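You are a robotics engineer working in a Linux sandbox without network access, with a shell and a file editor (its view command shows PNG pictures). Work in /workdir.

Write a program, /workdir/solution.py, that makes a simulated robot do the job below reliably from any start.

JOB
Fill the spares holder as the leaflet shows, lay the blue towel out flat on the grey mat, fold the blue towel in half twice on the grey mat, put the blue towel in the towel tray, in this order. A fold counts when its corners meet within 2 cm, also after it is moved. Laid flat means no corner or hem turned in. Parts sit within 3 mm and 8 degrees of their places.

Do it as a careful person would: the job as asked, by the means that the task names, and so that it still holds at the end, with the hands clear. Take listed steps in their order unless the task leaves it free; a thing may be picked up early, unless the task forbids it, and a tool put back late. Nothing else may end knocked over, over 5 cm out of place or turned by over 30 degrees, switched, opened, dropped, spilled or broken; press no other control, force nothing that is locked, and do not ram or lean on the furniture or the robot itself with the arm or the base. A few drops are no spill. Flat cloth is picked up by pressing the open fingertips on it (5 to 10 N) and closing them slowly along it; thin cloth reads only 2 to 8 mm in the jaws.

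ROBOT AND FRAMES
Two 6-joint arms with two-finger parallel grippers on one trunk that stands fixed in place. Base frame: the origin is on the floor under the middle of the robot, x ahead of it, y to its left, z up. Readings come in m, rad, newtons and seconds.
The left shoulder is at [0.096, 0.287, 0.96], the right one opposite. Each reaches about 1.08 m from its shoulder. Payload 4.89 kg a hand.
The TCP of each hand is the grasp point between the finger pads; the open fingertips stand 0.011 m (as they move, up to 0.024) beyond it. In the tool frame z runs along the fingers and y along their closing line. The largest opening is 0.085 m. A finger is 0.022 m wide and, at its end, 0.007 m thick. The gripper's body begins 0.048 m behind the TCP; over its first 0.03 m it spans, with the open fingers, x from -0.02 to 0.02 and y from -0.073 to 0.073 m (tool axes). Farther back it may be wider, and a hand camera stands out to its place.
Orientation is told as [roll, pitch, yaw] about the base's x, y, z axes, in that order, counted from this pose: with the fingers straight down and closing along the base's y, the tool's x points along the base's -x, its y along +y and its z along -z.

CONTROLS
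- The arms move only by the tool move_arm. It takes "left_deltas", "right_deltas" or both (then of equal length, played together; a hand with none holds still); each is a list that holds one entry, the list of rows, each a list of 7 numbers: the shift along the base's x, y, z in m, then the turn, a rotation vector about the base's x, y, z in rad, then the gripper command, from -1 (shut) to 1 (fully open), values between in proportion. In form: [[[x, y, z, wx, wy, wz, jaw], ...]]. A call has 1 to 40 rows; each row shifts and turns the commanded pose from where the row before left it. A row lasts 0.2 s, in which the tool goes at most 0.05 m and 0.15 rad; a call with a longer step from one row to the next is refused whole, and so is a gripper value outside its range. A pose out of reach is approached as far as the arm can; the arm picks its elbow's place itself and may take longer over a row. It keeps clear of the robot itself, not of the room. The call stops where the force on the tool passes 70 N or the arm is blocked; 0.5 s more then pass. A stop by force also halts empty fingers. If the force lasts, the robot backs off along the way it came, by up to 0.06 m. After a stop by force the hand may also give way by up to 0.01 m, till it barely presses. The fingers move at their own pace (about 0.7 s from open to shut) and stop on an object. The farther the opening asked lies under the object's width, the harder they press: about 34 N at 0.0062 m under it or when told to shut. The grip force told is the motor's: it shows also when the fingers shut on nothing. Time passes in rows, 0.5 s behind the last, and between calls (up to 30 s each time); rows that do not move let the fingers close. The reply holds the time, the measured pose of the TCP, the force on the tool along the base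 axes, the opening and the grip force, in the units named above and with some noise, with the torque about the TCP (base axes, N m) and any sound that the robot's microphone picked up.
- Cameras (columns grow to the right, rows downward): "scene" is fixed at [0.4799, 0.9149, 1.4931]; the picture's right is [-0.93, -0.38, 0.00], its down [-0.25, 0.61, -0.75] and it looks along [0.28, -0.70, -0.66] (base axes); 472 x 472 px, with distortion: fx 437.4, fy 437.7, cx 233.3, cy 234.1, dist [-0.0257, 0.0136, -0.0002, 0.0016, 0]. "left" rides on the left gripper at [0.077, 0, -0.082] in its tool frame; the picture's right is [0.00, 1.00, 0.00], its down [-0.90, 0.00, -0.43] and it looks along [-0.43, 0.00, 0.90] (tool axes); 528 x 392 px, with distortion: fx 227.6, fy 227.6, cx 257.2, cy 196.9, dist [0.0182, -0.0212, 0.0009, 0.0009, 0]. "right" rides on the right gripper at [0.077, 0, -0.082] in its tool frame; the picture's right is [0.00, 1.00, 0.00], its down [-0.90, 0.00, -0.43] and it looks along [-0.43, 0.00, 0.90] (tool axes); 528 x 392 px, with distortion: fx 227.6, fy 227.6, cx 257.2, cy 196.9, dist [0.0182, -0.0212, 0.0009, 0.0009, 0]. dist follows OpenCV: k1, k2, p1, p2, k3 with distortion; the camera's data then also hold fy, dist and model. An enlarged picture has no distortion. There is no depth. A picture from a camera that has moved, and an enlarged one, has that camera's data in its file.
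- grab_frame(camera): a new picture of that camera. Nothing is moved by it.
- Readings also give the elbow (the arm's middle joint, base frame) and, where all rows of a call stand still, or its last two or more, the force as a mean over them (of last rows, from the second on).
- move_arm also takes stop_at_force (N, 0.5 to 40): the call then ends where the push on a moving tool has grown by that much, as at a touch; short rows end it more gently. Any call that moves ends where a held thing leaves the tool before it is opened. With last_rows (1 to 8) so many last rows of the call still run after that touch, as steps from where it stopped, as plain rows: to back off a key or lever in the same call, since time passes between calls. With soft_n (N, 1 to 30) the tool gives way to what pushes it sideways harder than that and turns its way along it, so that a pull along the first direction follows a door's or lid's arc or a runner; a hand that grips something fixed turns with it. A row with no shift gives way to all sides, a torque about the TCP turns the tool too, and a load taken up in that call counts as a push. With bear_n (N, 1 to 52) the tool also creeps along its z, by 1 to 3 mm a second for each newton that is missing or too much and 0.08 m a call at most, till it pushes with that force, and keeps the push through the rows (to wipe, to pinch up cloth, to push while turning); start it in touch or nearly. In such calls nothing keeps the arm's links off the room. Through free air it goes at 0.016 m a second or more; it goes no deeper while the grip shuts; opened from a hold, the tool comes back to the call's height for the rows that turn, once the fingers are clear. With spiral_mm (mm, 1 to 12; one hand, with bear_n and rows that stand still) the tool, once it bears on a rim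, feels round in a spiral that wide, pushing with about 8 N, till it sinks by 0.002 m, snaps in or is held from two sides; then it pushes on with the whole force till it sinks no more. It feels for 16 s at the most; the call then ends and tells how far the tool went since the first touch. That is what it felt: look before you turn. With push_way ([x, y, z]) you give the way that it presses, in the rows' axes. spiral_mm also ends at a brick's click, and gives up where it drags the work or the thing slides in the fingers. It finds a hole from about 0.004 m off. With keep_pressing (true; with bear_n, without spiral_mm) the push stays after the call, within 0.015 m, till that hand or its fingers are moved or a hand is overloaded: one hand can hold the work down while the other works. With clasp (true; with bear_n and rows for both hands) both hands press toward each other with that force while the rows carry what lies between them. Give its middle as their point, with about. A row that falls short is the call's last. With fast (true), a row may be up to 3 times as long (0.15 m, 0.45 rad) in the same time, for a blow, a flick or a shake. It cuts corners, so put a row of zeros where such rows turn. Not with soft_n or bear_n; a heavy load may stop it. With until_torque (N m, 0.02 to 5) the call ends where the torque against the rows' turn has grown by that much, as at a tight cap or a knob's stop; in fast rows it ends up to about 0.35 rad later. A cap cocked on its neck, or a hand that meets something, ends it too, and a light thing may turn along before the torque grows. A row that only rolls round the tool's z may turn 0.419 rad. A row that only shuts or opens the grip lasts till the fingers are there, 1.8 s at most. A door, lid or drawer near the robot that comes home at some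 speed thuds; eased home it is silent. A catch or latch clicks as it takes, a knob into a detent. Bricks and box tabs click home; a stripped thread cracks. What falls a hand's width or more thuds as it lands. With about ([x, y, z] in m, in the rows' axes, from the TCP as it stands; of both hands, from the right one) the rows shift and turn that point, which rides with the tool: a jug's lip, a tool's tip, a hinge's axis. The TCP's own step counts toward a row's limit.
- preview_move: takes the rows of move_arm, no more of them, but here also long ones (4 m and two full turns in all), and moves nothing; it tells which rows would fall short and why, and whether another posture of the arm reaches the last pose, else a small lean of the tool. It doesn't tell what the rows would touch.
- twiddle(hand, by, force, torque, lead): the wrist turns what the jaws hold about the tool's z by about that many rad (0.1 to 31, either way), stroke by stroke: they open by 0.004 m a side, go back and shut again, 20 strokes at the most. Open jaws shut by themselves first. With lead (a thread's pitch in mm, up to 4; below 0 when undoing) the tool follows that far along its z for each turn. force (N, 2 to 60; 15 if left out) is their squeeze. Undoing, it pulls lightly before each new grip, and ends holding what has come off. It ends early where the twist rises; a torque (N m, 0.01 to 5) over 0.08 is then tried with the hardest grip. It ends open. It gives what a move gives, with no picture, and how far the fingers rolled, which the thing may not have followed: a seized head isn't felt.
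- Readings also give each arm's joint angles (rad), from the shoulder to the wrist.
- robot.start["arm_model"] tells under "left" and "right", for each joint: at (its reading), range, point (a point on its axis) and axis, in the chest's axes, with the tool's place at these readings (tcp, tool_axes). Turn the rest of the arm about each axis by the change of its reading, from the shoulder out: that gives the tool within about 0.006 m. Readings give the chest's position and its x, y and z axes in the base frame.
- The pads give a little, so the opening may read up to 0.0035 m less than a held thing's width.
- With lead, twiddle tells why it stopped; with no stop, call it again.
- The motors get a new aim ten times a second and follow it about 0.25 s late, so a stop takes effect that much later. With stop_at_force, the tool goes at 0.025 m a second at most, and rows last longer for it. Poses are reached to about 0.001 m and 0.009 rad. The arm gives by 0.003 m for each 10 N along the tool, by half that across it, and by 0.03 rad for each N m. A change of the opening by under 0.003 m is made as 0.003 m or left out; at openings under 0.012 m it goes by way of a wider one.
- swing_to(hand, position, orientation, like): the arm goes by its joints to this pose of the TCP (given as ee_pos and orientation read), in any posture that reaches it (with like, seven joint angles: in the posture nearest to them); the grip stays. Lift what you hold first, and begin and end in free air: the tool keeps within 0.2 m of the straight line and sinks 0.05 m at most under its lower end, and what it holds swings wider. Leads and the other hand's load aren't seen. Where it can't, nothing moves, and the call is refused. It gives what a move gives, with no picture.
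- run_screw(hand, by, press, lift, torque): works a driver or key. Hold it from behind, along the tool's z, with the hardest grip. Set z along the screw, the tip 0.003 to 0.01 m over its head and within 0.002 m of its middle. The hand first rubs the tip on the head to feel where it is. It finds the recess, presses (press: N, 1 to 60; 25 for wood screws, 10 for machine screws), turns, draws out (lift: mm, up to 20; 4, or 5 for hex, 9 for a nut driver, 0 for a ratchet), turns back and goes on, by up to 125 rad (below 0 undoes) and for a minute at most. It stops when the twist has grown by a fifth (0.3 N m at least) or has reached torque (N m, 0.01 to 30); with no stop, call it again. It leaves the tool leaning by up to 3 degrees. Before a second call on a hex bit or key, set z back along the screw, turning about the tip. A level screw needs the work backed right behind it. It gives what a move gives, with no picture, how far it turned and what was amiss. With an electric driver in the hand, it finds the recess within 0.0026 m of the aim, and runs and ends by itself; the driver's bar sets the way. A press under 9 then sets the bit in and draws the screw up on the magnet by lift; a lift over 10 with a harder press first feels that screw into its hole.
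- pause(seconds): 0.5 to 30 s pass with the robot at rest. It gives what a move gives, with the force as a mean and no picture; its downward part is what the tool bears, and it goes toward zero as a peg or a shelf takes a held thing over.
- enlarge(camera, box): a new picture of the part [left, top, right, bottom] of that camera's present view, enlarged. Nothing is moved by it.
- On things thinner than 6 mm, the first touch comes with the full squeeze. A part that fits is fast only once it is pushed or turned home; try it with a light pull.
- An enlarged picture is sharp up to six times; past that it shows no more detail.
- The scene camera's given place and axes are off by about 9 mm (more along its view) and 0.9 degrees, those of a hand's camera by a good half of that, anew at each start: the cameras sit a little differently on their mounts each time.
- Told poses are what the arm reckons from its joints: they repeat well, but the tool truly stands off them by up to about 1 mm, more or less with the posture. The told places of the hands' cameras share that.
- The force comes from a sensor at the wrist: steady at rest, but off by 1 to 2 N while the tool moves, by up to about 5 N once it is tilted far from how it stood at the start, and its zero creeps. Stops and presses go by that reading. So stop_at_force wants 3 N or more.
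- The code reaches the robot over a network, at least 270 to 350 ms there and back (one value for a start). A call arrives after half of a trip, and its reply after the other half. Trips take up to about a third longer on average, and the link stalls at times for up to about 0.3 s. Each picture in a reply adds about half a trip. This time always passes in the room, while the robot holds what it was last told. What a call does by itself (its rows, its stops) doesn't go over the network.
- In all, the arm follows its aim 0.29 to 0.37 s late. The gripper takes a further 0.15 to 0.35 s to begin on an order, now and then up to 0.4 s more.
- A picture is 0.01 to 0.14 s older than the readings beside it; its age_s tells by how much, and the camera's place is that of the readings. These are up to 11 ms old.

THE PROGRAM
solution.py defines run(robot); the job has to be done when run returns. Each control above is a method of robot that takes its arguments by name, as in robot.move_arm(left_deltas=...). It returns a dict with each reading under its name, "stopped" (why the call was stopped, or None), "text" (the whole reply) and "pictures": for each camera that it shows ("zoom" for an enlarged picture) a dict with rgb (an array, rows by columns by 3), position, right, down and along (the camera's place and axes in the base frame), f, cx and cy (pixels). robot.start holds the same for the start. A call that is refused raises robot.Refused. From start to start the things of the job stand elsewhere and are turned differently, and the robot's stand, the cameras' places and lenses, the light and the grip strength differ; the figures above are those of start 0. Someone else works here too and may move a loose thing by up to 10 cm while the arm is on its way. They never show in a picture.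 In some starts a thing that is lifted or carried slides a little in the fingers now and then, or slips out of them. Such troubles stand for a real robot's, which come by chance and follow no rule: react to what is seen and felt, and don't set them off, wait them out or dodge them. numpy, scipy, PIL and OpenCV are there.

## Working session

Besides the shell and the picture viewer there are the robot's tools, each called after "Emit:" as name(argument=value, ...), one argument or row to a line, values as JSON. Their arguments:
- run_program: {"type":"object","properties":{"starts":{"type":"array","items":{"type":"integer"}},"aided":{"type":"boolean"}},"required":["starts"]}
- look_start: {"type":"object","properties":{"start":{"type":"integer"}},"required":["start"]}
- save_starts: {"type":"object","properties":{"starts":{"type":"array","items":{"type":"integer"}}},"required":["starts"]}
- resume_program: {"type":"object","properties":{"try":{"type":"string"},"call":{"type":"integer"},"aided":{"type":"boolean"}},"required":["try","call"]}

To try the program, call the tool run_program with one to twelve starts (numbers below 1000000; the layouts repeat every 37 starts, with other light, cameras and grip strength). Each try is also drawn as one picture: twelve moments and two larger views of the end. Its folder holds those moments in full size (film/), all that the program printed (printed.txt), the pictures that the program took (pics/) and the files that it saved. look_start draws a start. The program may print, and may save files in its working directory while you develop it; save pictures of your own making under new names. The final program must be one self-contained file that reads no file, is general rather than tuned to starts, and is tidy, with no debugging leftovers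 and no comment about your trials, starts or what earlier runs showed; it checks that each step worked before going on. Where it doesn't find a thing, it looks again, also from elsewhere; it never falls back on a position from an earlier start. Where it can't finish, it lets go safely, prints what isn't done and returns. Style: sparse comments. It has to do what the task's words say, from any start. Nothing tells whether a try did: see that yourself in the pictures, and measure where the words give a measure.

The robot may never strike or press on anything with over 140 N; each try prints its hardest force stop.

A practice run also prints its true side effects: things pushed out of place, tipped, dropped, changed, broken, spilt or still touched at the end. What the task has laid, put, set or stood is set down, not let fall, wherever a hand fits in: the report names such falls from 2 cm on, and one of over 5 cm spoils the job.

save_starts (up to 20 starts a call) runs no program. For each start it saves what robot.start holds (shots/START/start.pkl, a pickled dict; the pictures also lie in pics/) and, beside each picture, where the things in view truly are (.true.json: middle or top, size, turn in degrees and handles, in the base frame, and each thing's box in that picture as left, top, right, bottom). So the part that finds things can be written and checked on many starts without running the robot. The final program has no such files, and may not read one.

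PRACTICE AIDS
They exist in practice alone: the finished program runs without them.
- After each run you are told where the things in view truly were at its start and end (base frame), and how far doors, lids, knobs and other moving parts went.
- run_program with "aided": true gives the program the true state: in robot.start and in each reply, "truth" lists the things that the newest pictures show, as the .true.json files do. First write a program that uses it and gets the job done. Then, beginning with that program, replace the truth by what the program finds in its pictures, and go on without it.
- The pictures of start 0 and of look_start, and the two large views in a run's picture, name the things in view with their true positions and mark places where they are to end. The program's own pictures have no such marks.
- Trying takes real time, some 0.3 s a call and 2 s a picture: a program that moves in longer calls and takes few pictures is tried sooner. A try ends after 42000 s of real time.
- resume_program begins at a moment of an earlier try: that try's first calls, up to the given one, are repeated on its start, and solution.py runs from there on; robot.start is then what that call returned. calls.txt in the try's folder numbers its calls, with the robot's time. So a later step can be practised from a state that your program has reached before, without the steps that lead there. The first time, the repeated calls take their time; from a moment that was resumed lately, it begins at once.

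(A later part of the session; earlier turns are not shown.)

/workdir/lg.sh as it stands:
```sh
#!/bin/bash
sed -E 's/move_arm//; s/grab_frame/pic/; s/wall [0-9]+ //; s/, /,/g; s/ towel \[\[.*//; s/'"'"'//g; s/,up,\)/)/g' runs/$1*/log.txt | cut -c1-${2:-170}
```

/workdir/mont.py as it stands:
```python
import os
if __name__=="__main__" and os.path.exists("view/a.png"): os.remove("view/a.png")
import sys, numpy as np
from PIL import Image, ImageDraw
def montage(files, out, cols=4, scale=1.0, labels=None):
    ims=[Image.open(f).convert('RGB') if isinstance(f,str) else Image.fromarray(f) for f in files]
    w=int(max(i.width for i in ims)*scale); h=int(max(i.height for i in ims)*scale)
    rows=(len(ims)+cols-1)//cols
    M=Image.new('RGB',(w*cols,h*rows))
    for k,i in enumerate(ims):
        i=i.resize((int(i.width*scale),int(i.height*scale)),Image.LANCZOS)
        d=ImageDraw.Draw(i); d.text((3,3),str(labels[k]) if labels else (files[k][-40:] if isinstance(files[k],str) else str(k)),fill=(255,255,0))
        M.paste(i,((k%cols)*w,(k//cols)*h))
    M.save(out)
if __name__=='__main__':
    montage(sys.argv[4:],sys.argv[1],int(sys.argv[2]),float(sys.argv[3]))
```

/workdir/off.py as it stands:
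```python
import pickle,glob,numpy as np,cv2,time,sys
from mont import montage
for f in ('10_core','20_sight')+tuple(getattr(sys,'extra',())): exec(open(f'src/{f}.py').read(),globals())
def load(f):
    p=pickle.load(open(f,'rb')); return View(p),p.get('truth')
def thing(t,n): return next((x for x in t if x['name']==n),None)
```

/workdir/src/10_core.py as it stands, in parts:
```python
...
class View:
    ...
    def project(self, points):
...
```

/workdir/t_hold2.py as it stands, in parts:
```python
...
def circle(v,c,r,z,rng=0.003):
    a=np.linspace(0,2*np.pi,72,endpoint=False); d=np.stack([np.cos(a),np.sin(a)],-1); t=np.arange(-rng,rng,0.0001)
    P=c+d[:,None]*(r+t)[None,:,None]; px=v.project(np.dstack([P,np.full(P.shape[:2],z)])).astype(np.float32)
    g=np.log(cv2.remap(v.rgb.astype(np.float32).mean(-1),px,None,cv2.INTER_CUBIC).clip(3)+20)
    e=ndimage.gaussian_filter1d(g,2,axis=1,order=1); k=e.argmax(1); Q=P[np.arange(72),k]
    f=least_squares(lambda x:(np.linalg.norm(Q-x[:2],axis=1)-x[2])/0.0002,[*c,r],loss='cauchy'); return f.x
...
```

View /workdir/runs/022_start1/film.png

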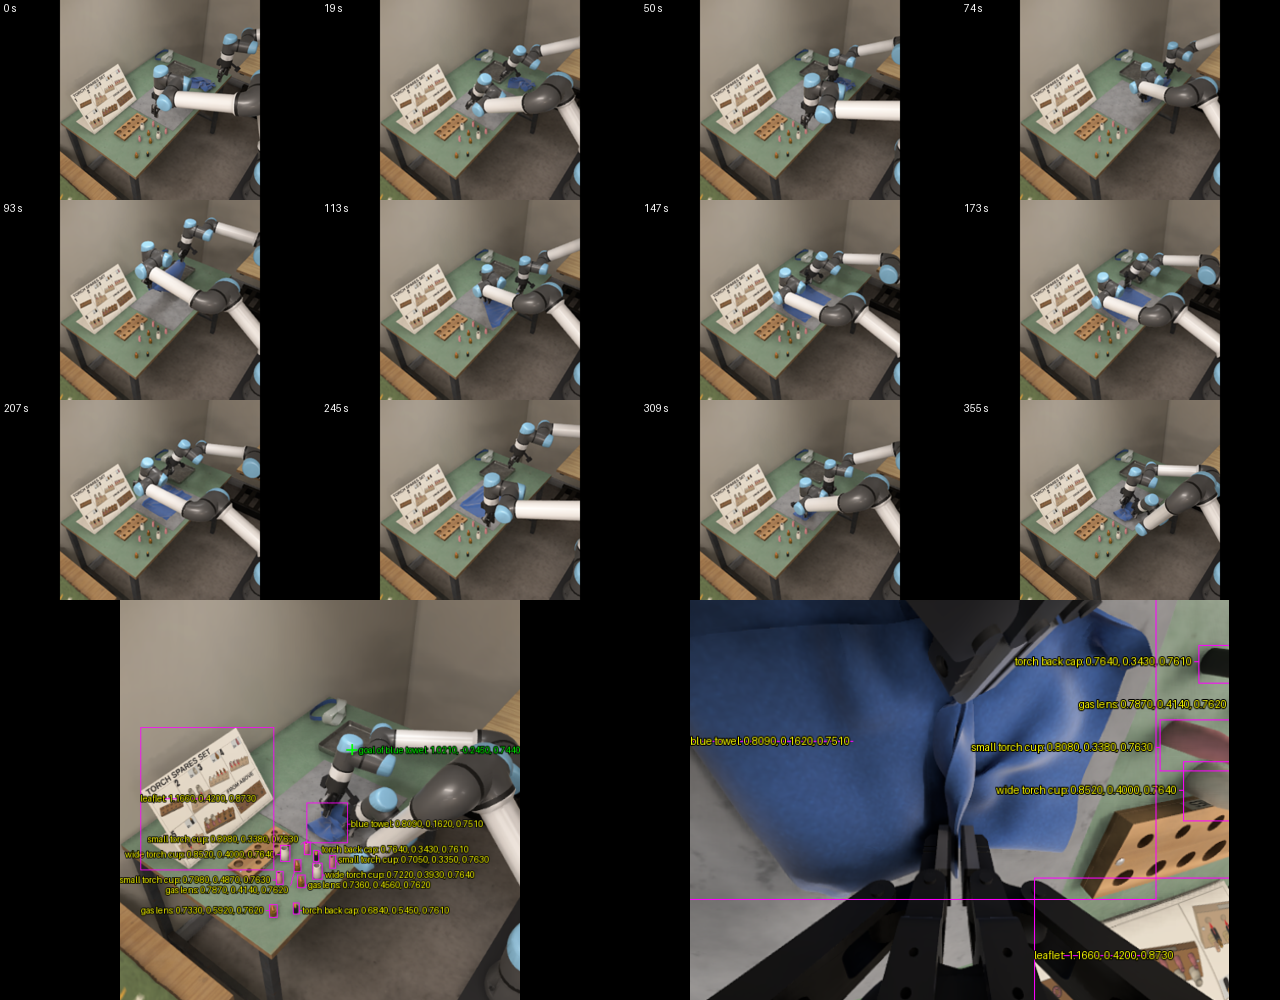

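```bash
cd /workdir && cat exp/lib2.py; for r in 013 014 015 016; do echo $r; grep -h "towel \[" runs/${r}_*/log.txt | sed -E 's/.*towel //' | tail -8 | cut -c1-150; done; cat exp/e9.py | head -60
```

```text
V = lambda *a: np.array(a, float)
def shifted(p, xy, dz=0): return p + np.r_[xy, dz, 0, 0, 0]
def scoop(w, grips, depth=0.025, layers=1, force=6, anchor=1.0, gap=0.013, lift=0.02, tilt0=None):
    A = w.arms; width = depth + gap; spots = {}
    for h, (edge, into) in grips.items():
        yaw = wrap(bearing(into) + np.pi / 2, np.pi)
        p = w.touching(h, edge + into * (depth - width / 2), yaw, width)
        tilt = 0.002 * layers / width if tilt0 is None else tilt0
        p[4:] += into * tilt; p[:2] -= into * tilt * 0.022; p[2] += 0.001 * (layers - 2)
        spots[h] = p
    A.move({**{h: A.within_reach(h, raised(p, 0.05), spare=0.01) for h, p in spots.items()}, **{h + '_width': width for h in spots}}, {h: raised(p, 0.002) for h, p in spots.items()})
    A.move({**{h: A.aim[h] for h in spots}, 'rows': 5}, bear_n=force)
    q = {h: shifted(A.aim[h], grips[h][1] * anchor * (width - 0.013) / 2) for h in spots}
    e = {h: shifted(q[h], grips[h][1] * anchor * 0.005) for h in spots}
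    A.move({**q, **{h + '_width': 0.013 for h in spots}, 'gently': True, 'rows': 4}, {**e, **{h + '_width': 0 for h in spots}}, bear_n=force)
    A.move({**{h: raised(A.aim[h], lift) for h in spots}, 'step': 0.01})
    A.robot.log('# scoop', A.robot.n, [(h, A.width(h), round(float(np.hypot(*p[4:])), 2)) for h, p in spots.items()], 'depth', depth, 'layers', layers)
def wipe(w, outs, dist=0.035, height=0.006):
    A = w.arms
    A.move({h + '_width': 0.016 for h in outs}, {**{h: shifted(A.aim[h], o * dist) for h, o in outs.items()}, 'step': 0.012}, {h: shifted(A.aim[h], o * (dist + 0.01), 0.06) for h, o in outs.items()})
def peek(w, hands=HANDS):
    for h in hands: zoom(w.arms, h, w.arms.aim[h][:3] + [0, 0, -0.025], 130)
def fold1(w, far, near, g=0.025):
    A = w.arms
    d = {h: unit(unit(near[h] - far[h]) + unit(far[OTHER[h]] - far[h])) for h in HANDS}
    e = {h: unit(unit(far[h] - near[h]) + unit(near[OTHER[h]] - near[h])) for h in HANDS}
    A.move({h: w.reach(h, far[h] - [0.06, 0], 0.9, -SIDE[h] * 0.78) for h in HANDS})
    scoop(w, {h: (far[h], d[h]) for h in HANDS}, g)
    peek(w)
    a = {h: A.aim[h].copy() for h in HANDS}
    b = {h: pose(near[h] + e[h] * g, w.mat_z + 0.024 + 0.008, a[h][3] - SIDE[h] * np.pi / 2) for h in HANDS}
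    legs = []
    for f, z in ((0.15, 0.045), (0.35, 0.085), (0.55, 0.09), (0.8, 0.035), (0.92, 0.008), (1, 0)):
        leg = {'step': 0.025}
        for h in HANDS:
            p = a[h] + f * (b[h] - a[h]); p[2] = b[h][2] + z; p[4:] = 0
            leg[h] = A.within_reach(h, p)
        legs.append(leg)
    A.move(*legs)
    peek(w)
    wipe(w, {h: -e[h] for h in HANDS})
def leaned(p, lean, width=0):
    q = p.copy(); q[4:] = lean
    q[:3] += (axes_of(p)[:, 2] - axes_of(q)[:, 2]) * tip_length(width)
    return q
def tips_at(w, h, xy, z, yaw, lean=(0, 0)):
    A = w.arms; way = A.outward(h, xy)
    for extra in np.arange(0, 1.1, 0.02):
        p = pose(xy, z, yaw, np.asarray(lean) + way * extra)
        p[:3] -= axes_of(p)[:, 2] * 0.024
        if A.spare_reach(h, p) > 0.022: return p
    raise Trouble('reach')
def lowest(p, width):
    R = axes_of(p)
    return abs(R[2, 0]) * 0.011 + abs(R[2, 1]) * (width / 2 + 0.007)
def smooth_out(w, tips, outs, depth, z):
    A = w.arms
    def at(h, d, dz):
        p = tips_at(w, h, tips[h] + outs[h] * d, z + dz, A.aim[h][3], A.aim[h][4:])
        return raised(p, lowest(p, 0.016))
    A.move({**{h + '_width': 0.016 for h in outs}}, {**{h: at(h, depth + 0.004, 0.005) for h in outs}, 'step': 0.012}, {**{h: at(h, depth + 0.004, -0.002) for h in outs}, 'rows': 2})
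    A.move({h: at(h, depth + 0.004, 0.05) for h in outs})
def fold2(w, far, near, far_to, near_to, g=0.028, m=0.018):
    A = w.arms
    u = unit(far_to + near_to - far - near); s = unit(far - near); t = unit(far_to - near_to)
    A.move({'right': w.aside('right')})
    scoop(w, {'left': (near + m * s, across(s))}, g, 2, gap=0.016, lift=0.012)
    lean = {'left': V(0.55, -0.2), 'right': V(0, 0.1)}
    A.move({'left': leaned(A.aim['left'], lean['left'])})
    A.move({'right': w.reach('right', far + [0, -0.1], 0.87, 0)})
    scoop(w, {'right': (far - m * s, across(s))}, g, 2, gap=0.016, lift=0.012)
    peek(w)
    a = {h: A.aim[h][:3] + axes_of(A.aim[h])[:, 2] * 0.024 for h in HANDS}
    b = {'left': near_to + m * t - across(t) * g, 'right': far_to - m * t - across(t) * g}
    turn = wrap(bearing(t) - bearing(s))
    legs = []
    for f, z in ((0.15, 0.045), (0.35, 0.095), (0.55, 0.10), (0.8, 0.04), (0.92, 0.01), (1, 0)):
        leg = {'step': 0.025}
        for h in HANDS:
            leg[h] = tips_at(w, h, a[h][:2] + f * (b[h] - a[h][:2]), w.mat_z + 0.016 + z, A.aim[h][3] + f * turn, lean[h])
        legs.append(leg)
    A.move(*legs[:3]); A.look('scene'); A.move(*legs[3:])
    peek(w)
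    smooth_out(w, b, {h: across(t) for h in HANDS}, g, w.mat_z + 0.008)
def to_tray(w, corner, into, goal, g=0.04):
    A = w.arms
    A.move({'left': w.aside('left')})
    scoop(w, {'right': (corner, into)}, g, 4, gap=0.016, lift=0.015)
    peek(w, ['right'])
    a = corner + into * g; b = goal + into * g; yaw = A.aim['right'][3]
    L = distance(a, b); d = unit(b - a)
    legs = [{'right': tips_at(w, 'right', b - d * back, 0.74 + z, yaw), 'step': 0.025} for back, z in ((L - 0.08, 0.05), (0.26, 0.075), (0.12, 0.065), (0.03, 0.03), (0, 0.022))]
    A.move(*legs[:2], {'left': pose(w.mat + [-0.05, 0.05], 1.0, -0.8)}); A.look('left')
    A.move(*legs[2:]); A.look('left')
    smooth_out(w, {'right': b}, {'right': -into}, g - 0.008, 0.744 + 0.008)
013
[[0.911, 0.097, 0.747], [0.729, 0.214, 0.747], [0.837, 0.048, 0.813], [0.74, -0.114, 0.746]] open 0.45 top 0.813
[[0.911, 0.097, 0.748], [0.723, 0.22, 0.747], [0.916, 0.044, 0.76], [0.74, -0.114, 0.744]] open 0.49 top 0.777
[[0.911, 0.097, 0.747], [0.724, 0.22, 0.745], [0.91, 0.052, 0.801], [0.74, -0.114, 0.743]] open 0.47 top 0.804
[[0.911, 0.097, 0.747], [0.726, 0.218, 0.745], [0.931, 0.028, 0.759], [0.74, -0.114, 0.743]] open 0.5 top 0.779
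[[0.911, 0.097, 0.747], [0.724, 0.212, 0.747], [0.932, 0.022, 0.759], [0.741, -0.116, 0.743]] open 0.49 top 0.78
[[0.911, 0.097, 0.747], [0.724, 0.212, 0.747], [0.932, 0.022, 0.759], [0.741, -0.116, 0.743]] open 0.49 top 0.78
[[0.911, 0.097, 0.747], [0.746, 0.213, 0.761], [0.923, 0.027, 0.775], [0.741, -0.116, 0.744]] open 0.42 top 0.806
[[0.911, 0.097, 0.747], [0.764, 0.209, 0.765], [0.934, 0.02, 0.752], [0.741, -0.117, 0.744]] open 0.43 top 0.781
014
[[0.952, 0.085, 0.774], [0.712, 0.105, 0.745], [0.674, -0.194, 0.745], [0.931, -0.19, 0.762]] open 0.96 top 0.774
[[0.952, 0.085, 0.774], [0.712, 0.105, 0.745], [0.674, -0.194, 0.745], [0.931, -0.19, 0.762]] open 0.96 top 0.774
[[0.729, 0.086, 0.764], [0.712, 0.105, 0.745], [0.674, -0.194, 0.745], [0.692, -0.178, 0.752]] open 0.5 top 0.767
[[0.729, 0.087, 0.764], [0.712, 0.105, 0.745], [0.674, -0.194, 0.745], [0.692, -0.178, 0.752]] open 0.5 top 0.766
[[0.709, 0.101, 0.754], [0.713, 0.105, 0.745], [0.674, -0.194, 0.745], [0.687, -0.185, 0.756]] open 0.51 top 0.763
[[0.728, 0.078, 0.802], [0.735, 0.086, 0.783], [0.674, -0.194, 0.745], [0.687, -0.184, 0.756]] open 0.48 top 0.802
[[0.705, 0.104, 0.764], [0.707, 0.104, 0.745], [0.681, -0.178, 0.777], [0.684, -0.164, 0.804]] open 0.47 top 0.808
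[[0.705, 0.104, 0.764], [0.707, 0.104, 0.745], [0.68, -0.191, 0.745], [0.681, -0.184, 0.763]] open 0.5 top 0.765
015
[[0.709, 0.105, 0.753], [0.713, 0.105, 0.745], [0.694, -0.041, 0.842], [0.701, -0.031, 0.863]] open 0.32 top 0.873
[[0.715, 0.116, 0.753], [0.713, 0.105, 0.745], [0.704, 0.076, 0.751], [0.715, 0.082, 0.764]] open 0.26 top 0.782
[[0.715, 0.116, 0.753], [0.713, 0.105, 0.745], [0.704, 0.076, 0.752], [0.715, 0.082, 0.764]] open 0.26 top 0.782
[[0.715, 0.116, 0.753], [0.713, 0.105, 0.745], [0.703, 0.075, 0.754], [0.713, 0.094, 0.751]] open 0.26 top 0.779
[[0.715, 0.117, 0.753], [0.713, 0.105, 0.745], [0.704, 0.076, 0.755], [0.713, 0.095, 0.751]] open 0.25 top 0.773
[[0.81, -0.056, 0.751], [0.799, -0.052, 0.745], [0.797, -0.096, 0.755], [0.807, -0.078, 0.75]] open 0.23 top 0.829
[[0.926, -0.267, 0.759], [0.917, -0.267, 0.747], [0.909, -0.302, 0.753], [0.921, -0.284, 0.755]] open 0.26 top 0.775
[[0.926, -0.267, 0.759], [0.917, -0.267, 0.747], [0.909, -0.302, 0.753], [0.921, -0.284, 0.755]] open 0.27 top 0.771
016
[[0.745, 0.115, 0.745], [0.748, 0.06, 0.753], [0.713, -0.12, 0.8], [0.686, -0.112, 0.798]] open 0.33 top 0.82
[[0.728, 0.149, 0.744], [0.742, 0.068, 0.749], [0.715, -0.133, 0.751], [0.693, -0.104, 0.759]] open 0.39 top 0.798
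[[0.751, 0.109, 0.745], [0.733, 0.047, 0.76], [0.711, -0.104, 0.792], [0.695, -0.092, 0.786]] open 0.31 top 0.829
[[0.751, 0.109, 0.745], [0.733, 0.047, 0.76], [0.711, -0.104, 0.792], [0.695, -0.092, 0.786]] open 0.31 top 0.829
[[0.747, 0.139, 0.745], [0.727, 0.056, 0.746], [0.716, -0.11, 0.752], [0.697, -0.082, 0.758]] open 0.34 top 0.815
[[0.736, 0.142, 0.745], [0.723, 0.059, 0.746], [0.719, -0.096, 0.757], [0.696, -0.087, 0.754]] open 0.33 top 0.804
[[0.736, 0.142, 0.745], [0.723, 0.059, 0.746], [0.719, -0.096, 0.757], [0.696, -0.087, 0.754]] open 0.33 top 0.804
[[0.74, 0.146, 0.745], [0.726, 0.061, 0.746], [0.716, -0.107, 0.753], [0.697, -0.083, 0.756]] open 0.34 top 0.796
def drag(w, moves, force=3, parts=2):
    A = w.arms
    spots = {h: w.touching(h, a, wrap(bearing(b - a), np.pi) * 0, 0.0) for h, (a, b) in moves.items()}
    A.move({**{h: A.within_reach(h, raised(p, 0.06), spare=0.01) for h, p in spots.items()}, **{h + '_width': 0 for h in spots}}, {h: raised(p, 0.004) for h, p in spots.items()})
    r = A.move({**{h: A.aim[h] for h in spots}, 'rows': 2}, bear_n=force)
    opt = {'bear_n': force}
    if r:
        opt = {}
        A.move({**{h: raised(p, -0.001) for h, p in spots.items()}, 'rows': 2})
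    for k in range(parts):
        A.move({**{h: A.aim[h] + np.r_[(b - a) / parts, 0, 0, 0, 0] for h, (a, b) in moves.items()}, 'step': 0.012}, **opt)
    A.move({h: A.within_reach(h, raised(A.aim[h], 0.06), spare=0.01) for h in spots})
def A_(robot):
    w = setup(robot, (0.821, -0.05)); A = w.arms
    s = w.survey('right', -0.1); c = true_corners(w)
    v = lambda x, y: np.array([x, y])
    drag(w, {'left': (c[0] + v(-.03, -.03), c[0] + v(0, -.01)), 'right': (c[3] + v(-.03, .03), c[3] + v(0, 0.01))})
    s = w.survey('right', -0.1); c = true_corners(w)
    drag(w, {'left': (c[1] + v(.025, -.025), c[1] + v(-.025, -.005)), 'right': (c[2] + v(.025, .025), c[2] + v(-.025, 0.005))})
    s = w.survey('right', -0.1); c = true_corners(w)
    drag(w, {'left': (c[0] + v(-.07, -.07), c[0] + v(0.01, 0.01)), 'right': (c[2] + v(.07, .07), c[2] + v(-.01, -0.01))})
    s = w.survey('right', -0.1); c = true_corners(w)
    drag(w, {'left': (c[1] + v(.07, -.07), c[1] + v(-0.01, 0.01)), 'right': (c[3] + v(-.07, .07), c[3] + v(.01, -0.01))})
    s = w.survey('right', -0.1)
def nip(w, h, inner, out, width, force=6, anchor=1.0, tilt=0.0):
    A = w.arms
    yaw = wrap(bearing(out) - np.pi / 2, np.pi)
    p = w.touching(h, inner + out * width / 2, yaw, width)
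    p[4:] += -out * tilt
    p[:2] += out * tilt * 0.022
    A.move({h: A.within_reach(h, raised(p, 0.06), spare=0.01), h + '_width': width}, {h: raised(p, 0.006)})
    A.move({h: A.aim[h], 'rows': 2}, bear_n=force)
    q = A.aim[h].copy(); q[:2] -= out * anchor * (width - 0.013) / 2
    q[2] += 0.0003
    e = q.copy(); e[:2] -= out * anchor * 0.004; e[2] += 0.0003
    A.move({h: q, h + '_width': 0.013, 'gently': True, 'rows': 4}, {h: e, h + '_width': 0, 'rows': 4}, bear_n=force)
    down = A.aim[h].copy()
    A.move({h: raised(down, 0.05), 'step': 0.02})
    A.robot.log('# nip', h, inner.round(3), 'w', width, 'F', force, 'anchor', anchor, 'tilt', tilt, '->', A.width(h))
    return down
def B_(robot):
    w = setup(robot, (0.871, 0.1)); A = w.arms
    s = w.survey('left', 0.05); c = true_corners(w)
    def attempt(frac, inset, width, **kw):
        s = w.survey('left', 0.05)
        hems = [e for e in s.hems() if distance(*e) > 0.12]
        a, b = min(hems, key=lambda e: (e[0] + e[1])[1] - (e[0] + e[1])[0])
        into = across(unit(b - a)); pt = a + frac * (b - a)
        down = nip(w, 'right', pt + into * inset, -into, width, **kw)
        eye = pose(pt - 0.02 * into + [-0.0, 0.2], 0.87, -1.3, (0.1, -0.5))
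        zoom(A, 'right', A.aim['right'][:3] + [0, 0, -0.025], 100)
        A.move({'right': raised(down, 0.004) + np.r_[-into * 0.02, 0, 0, 0, 0], 'step': 0.02}, {'right_width': 0.04}, {'right': raised(down, 0.08)})
    attempt(0.5, 0.035, 0.045, tilt=0.09)
    attempt(0.7, 0.022, 0.035, tilt=0.11)
    attempt(0.3, 0.035, 0.045, tilt=0.0, anchor=0)
    attempt(0.5, 0.07, 0.045, force=20, anchor=0)
    w.survey('left', 0.05)
def run(robot):
    st = robot.start
    (A_ if st['right_ee_pos'][2] > 1.05 and abs(st['right_ee_pos'][1] + 0.15) < 0.02 else B_)(robot)
```

```bash
cd /workdir && for r in 022_start16 022_start17 022_start18; do echo $r; grep -h "^# " runs/$r/log.txt | grep -v mounts | cut -c1-210 | awk '/result fold1/{print; exit} {print}' | tail -12; done
```

```text
022_start16
# survey 53 share 0.589 truth 0.59
# grip 57 0.026 [('left', 0.0, 0.0)]
# grip 61 0.041 [('left', 0.0023, 0.0)]
# span 69 0.256
# survey 76 share 0.992 truth 0.97 | 7/4 z1 | 5/3 z1 | -2/4 z1 | 7/4 z2 [318 265 313 272] skew -10 mid [8 9] FLAT
# tip 78 left [0.7033 0.2152] [-0.5  1. ] true [-1.  1.]
# tip 79 right [ 0.6942 -0.0945] [-0.5 -0.5] true [-0. -1.]
# tip 81 left [0.9641 0.2101] [11.3 -6.7] true [-0.  1.]
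# tip 82 right [ 0.9655 -0.1004] [ 3.2 -0.2] true [ 1. -1.]
# grip 86 0.047 [('left', 0.0019, 0.14), ('right', 0.0019, 0.27)]
# survey 96 share 0.522 truth 0.52
# result fold1 96 gaps [13, 40, 287, 295, 305, 312] [[0, -6, 11], [-3, 1, 1], [0, -1, 1], [26, 18, 24]]
022_start17
# grip 124 0.026 [('left', 0.0009, 0.06), ('right', 0.002, 0.12)]
# tip 126 left [0.9693 0.1797] [ 4.8 -7.2] true [-36.   1.]
# grip 130 0.036 [('left', 0.002, 0.08)]
# span 134 0.2563
# survey 141 share 0.908 truth 0.89 | 19/50 z1 | 9/10 z1 | 2/2 z7 | 6/2 z1 [322 248 301 268] skew 4 mid [24 19] 
# tip 143 left [0.743  0.2267] [-3.  -0.1] true [ 0. -1.]
# tip 144 right [ 0.696  -0.0612] [-1.     -0.6667] true [-1. -2.]
# tip 146 left [0.9663 0.2001] [-7.7 -7.4] true [-21.  -2.]
# tip 147 right [ 0.9589 -0.1   ] [ 1.9 -1.7] true [ 1. -2.]
# grip 151 0.047 [('left', 0.0023, 0.17), ('right', 0.0017, 0.23)]
# survey 161 share 0.487 truth 0.47
# result fold1 161 gaps [18, 39, 274, 288, 288, 301] [[29, -13, 13], [-2, 7, 1], [-2, -2, 6], [10, 9, 13]]
022_start18
# tip 131 left [0.6688 0.0981] [-0.5     0.0833] true [-1.  1.]
# tip 132 right [ 0.7069 -0.2072] [-2.6  1.1] true [-15.  18.]
# grip 136 0.026 [('left', 0.0029, 0.0), ('right', 0.0017, 0.0)]
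# span 141 0.2734
# survey 148 share 0.890 truth 0.89 | 6/1 z1 | 4/9 z5 | 6/29 z1 | 11/7 z2 [313 263 313 224] skew -21 mid [-22  -7] 
# tip 150 left [0.6701 0.1003] [0.6667 0.5   ] true [-2.  1.]
# tip 151 right [ 0.6942 -0.2085] [-0.2  0.1] true [11. 20.]
# tip 153 left [0.9217 0.0938] [2.5 4.5] true [0. 0.]
# tip 154 right [ 0.9119 -0.2116] [ 2.6 -1.4] true [ 1. -0.]
# grip 158 0.047 [('left', 0.002, 0.11), ('right', 0.0023, 0.07)]
# survey 168 share 0.450 truth 0.45
# result fold1 168 gaps [14, 21, 283, 284, 292, 293] [[1, -16, 10], [-10, -8, 7], [6, 11, 1], [8, 10, 22]]
```

```bash
cd /workdir && mkdir -p /tmp/m && cat > fstrip.py <<'E'
"""fstrip.py run:first:last ... -> zoom pictures with true corners"""
from off import *
import os
out=[]
for a in sys.argv[3:]:
    run,first,last=a.split(':')[:3]; hand=(a.split(':')+[''])[3]
    for f in sorted(glob.glob(f'runs/{run[:3]}_start{run[4:]}/p*_{hand}*_zoom.pkl')):
        n=int(f.split('/p')[1][:3])
        if not int(first)<=n<=int(last): continue
        v,tr=load(f); im=np.clip(v.rgb.astype(float)*1.5,0,255).astype(np.uint8)
        t=thing(tr or [],'blue towel')
        for c in t['own_corners'] if t else []: cv2.circle(im,tuple(np.int32(v.project(np.array(c)))),5,(255,0,0),2)
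        out.append((np.ascontiguousarray(im[::-1,::-1]),run+' '+f.split('/p')[1][:7]))
if os.path.exists('view/a.png'): os.remove('view/a.png')
montage([s[0] for s in out],'view/a.png',int(sys.argv[1]),float(sys.argv[2]),[s[1] for s in out])
E
python3 fstrip.py 6 0.5 022_16:80:96 022_17:145:161 022_18:152:168; ./lg.sh 022_start16 200 | sed -n '/^83 /,/^96 /p'
```

```text
83  t 171.4 | l [0.9574,0.2066,0.7713] F [0.3,-0.1,0.4] w 0.0475 | r [0.9577,-0.0983,0.773] F [0.1,-0.4,0.0] w 0.0467 
84  t 173.4 | l [0.9576,0.2063,0.7684] F [0.5,1.1,4.4] w 0.0479 | r [0.9583,-0.0972,0.7689] F [-2.1,-2.6,5.9] w 0.0471 {bear_n: 6}
85  t 175.3 | l [0.9432,0.1904,0.7697] F [3.5,2.0,5.0] w 0.0027 | r [0.9439,-0.0826,0.7706] F [1.7,-3.5,5.1] w 0.0019 {bear_n: 6}
86  t 177.3 | l [0.9423,0.1894,0.7847] F [0.2,-0.1,0.2] w 0.0019 | r [0.9427,-0.0809,0.7846] F [0.5,0.2,-1.0] w 0.0019 
# grip 86 0.047 [(left,0.0019,0.14),(right,0.0019,0.27)]
87  t 182.8 | l [0.726,0.1925,0.7767] F [1.2,-0.6,0.1] w 0.0015 | r [0.7211,-0.0692,0.7752] F [-1.2,0.9,0.5] w 0.0015 
88 enlarge
89 enlarge
90  t 185.3 | l [0.726,0.1927,0.7754] F [0.3,-0.6,0.1] w 0.016 | r [0.7216,-0.07,0.7754] F [-1.0,0.7,-0.4] w 0.0156 
91  t 187.8 | l [0.7005,0.2182,0.8416] F [0.4,-0.2,-0.2] w 0.016 | r [0.6947,-0.0942,0.8412] F [0.0,0.9,-0.4] w 0.0156 
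92  t 192.2 | l [0.7043,0.215,0.8778] F [0.0,0.1,0.1] w 0.0699 | r [0.6951,-0.0942,0.8765] F [-0.4,1.2,-1.0] w 0.0703 
93 enlarge
94 enlarge
95  t 195.5 | l [0.5803,0.4097,1.0394] F [0.5,-0.3,0.1] w 0.0699 | r [0.6847,-0.0498,1.0848] F [-0.4,0.3,-1.4] w 0.0851 
96 pic
```

View /workdir/view/a.png

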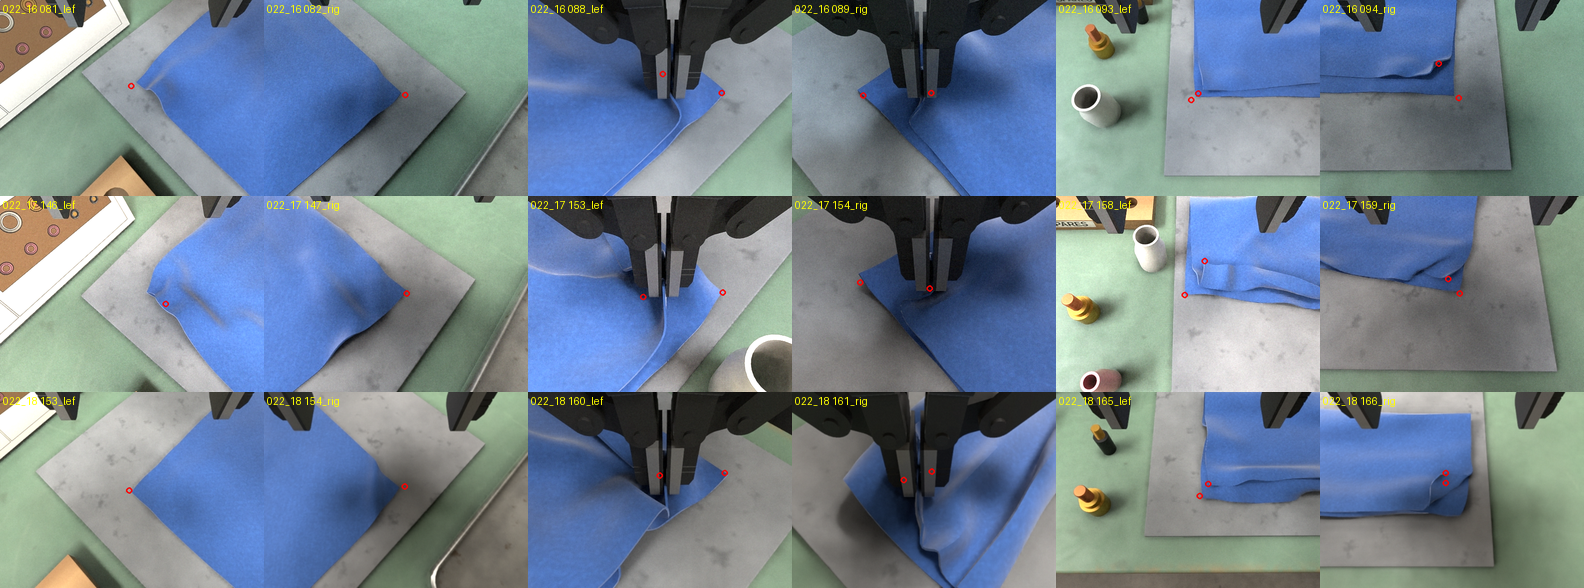

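```bash
cd /workdir && cat > crop.py <<'E'
"""crop.py cols half run:n:hand:corner ... -> crops round a true corner"""
from off import *
import os
out=[]
for a in sys.argv[3:]:
    run,n,hand=a.split(':')[:3]
    f=glob.glob(f'runs/{run[:3]}_start{run[4:]}/p{int(n):03d}_{hand}*.pkl')[0]
    v,tr=load(f); im=np.clip(v.rgb.astype(float)*1.5,0,255).astype(np.uint8)
    P=v.project(np.array(thing(tr,'blue towel')['own_corners'])); c=P[np.argmin(np.linalg.norm(P-np.array(im.shape[1::-1])/2,axis=1))]
    h=int(sys.argv[2]); k=200/h
    M=np.array([[-k,0,200+k*c[0]],[0,-k,200+k*c[1]]]); im=cv2.warpAffine(im,M,(400,400),flags=cv2.INTER_CUBIC)
    for p in P: cv2.circle(im,tuple(np.int32(M@[*p,1])),4,(255,0,0),1)
    out.append((im,a))
if os.path.exists('view/a.png'): os.remove('view/a.png')
montage([s[0] for s in out],'view/a.png',int(sys.argv[1]),1.0,[s[1] for s in out])
E
python3 crop.py 4 90 022_16:93:l 022_16:94:r 022_17:158:l 022_17:159:r 022_18:165:l 022_18:166:r 022_16:88:l 022_16:89:r; cat runs/021_start1/printed.txt | tail -5; sed -n 1,60p exp/e17.py
```

```text
towel: the towel slipped from the right hand
def film(S, tag, ways):
    A = S.arms; r = A.robot; out = []
    for h, way in ways.items():
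        tips = fingertips(A.aim[h]); A.look_at(h, tips + [0, 0, 0.005], 66)
        c = min(np.array(r.thing('blue towel')['own_corners']), key=lambda c: distance(c, tips))
        d = c - tips
        out.append(f'{h[0]} {r.n} w {A.width(h)*1000:.1f} out {d[:2] @ way*1000:.0f} side {d[:2] @ across(way)*1000:.0f} up {d[2]*1000:.0f} z {(c[2]-S.mat_z)*1000:.0f}')
    r.log('# film', tag, ' | '.join(out))
def trial(S, end, depth, tilt, kind):
    A = S.arms; r = A.robot
    corners = S.survey().named(); edges = S.look_at_tips(S.corner_edges(corners, end))
    true = lambda h: min(np.array(r.thing('blue towel')['own_corners']), key=lambda c: distance(c[:2], edges[h][0]))
    before = {h: true(h) for h in HANDS}
    width, spots, creep = depth + 0.015, {}, {}
    for h, (edge, into, yaw) in edges.items():
        yaw = S.level_yaw(h, edge, yaw, width)
        creep[h] = across(heading(yaw)) * np.sign(across(heading(yaw)) @ into)
        spots[h] = S.touching(h, edge + into * depth - creep[h] * width / 2, S.mat_z, yaw, width, creep[h] * tilt)
    S.close_on(spots, width, creep)
    ways = {h: -creep[h] for h in HANDS}
    r.log('# trial', end, depth, tilt, kind, 'z0', [round((before[h][2] - S.mat_z) * 1000) for h in HANDS])
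    film(S, 'held', ways)
    home = {h: fingertips(A.aim[h])[:2] for h in HANDS}
    lean = {h: spots[h][4:] - creep[h] * tilt for h in HANDS}
    def at(out, z, w=0.016): return {h: A.tips(h, home[h] + ways[h] * out, S.mat_z + z, lean=lean[h], width=w) for h in HANDS}
    A.move(at(-0.03, 0.06, 0), at(0.0, 0.006 if kind != 'high' else 0.016, 0))
    A.move({h + '_width': 0.016 for h in HANDS}); film(S, 'open', ways)
    if kind == 'wipe':
        A.move({**at(depth + 0.004, 0.007), 'step': 0.012}, {**at(depth + 0.004, 0.002), 'rows': 2})
    elif kind == 'low':
        A.move(at(-0.005, 0.0035), {**at(depth + 0.012, 0.0035), 'step': 0.008})
    elif kind == 'high':
        A.move({**at(0.026, 0.012), 'step': 0.008}, {**at(0.026, 0.002), 'rows': 2})
    film(S, 'wiped', ways)
    A.move({h: A.above(h, A.aim[h], 0.04) for h in HANDS}); S.holding = set(); film(S, 'free', ways)
    res = lambda: ' | '.join(f'out {(true(h) - before[h])[:2] @ ways[h]*1000:.0f} z {(true(h)[2] - S.mat_z)*1000:.0f}' for h in HANDS)
    r.log('# res', res())
    A.move({**at(-0.012, 0.03, 0), **{h + '_width': 0.0 for h in HANDS}}, at(-0.012, 0.004, 0), {**at(depth - 0.01, 0.004, 0), 'step': 0.008})
    A.move({**{h: A.aim[h] for h in HANDS}, 'rows': 12}, bear_n=6)
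    A.move({h: A.above(h, A.aim[h], 0.04) for h in HANDS}); A.move({h + '_width': 0.04 for h in HANDS}); film(S, 'ironed', ways)
    r.log('# res2', res())
def run(robot):
    robot = Spy(robot); A = Arms(robot); B = Bench(A); log_bench(B)
    S = Spreading(A, B); rng = np.random.default_rng(int(abs(robot.start['left_ee_pos'][0]) * 1e4))
    try:
        S.lay_flat(2)
    except Trouble as e: pass
    for end in ('near', 'far', 'near', 'far'):
        try:
            if S.survey().share < 0.8: S.lay_flat(2)
        except Trouble: pass
        try: trial(S, end, rng.choice([0.026, 0.036]), rng.choice([0.03, 0.07, 0.12]), rng.choice(['wipe', 'low', 'high']))
        except Trouble as e: robot.log('# trouble', e); S.set_down()
```

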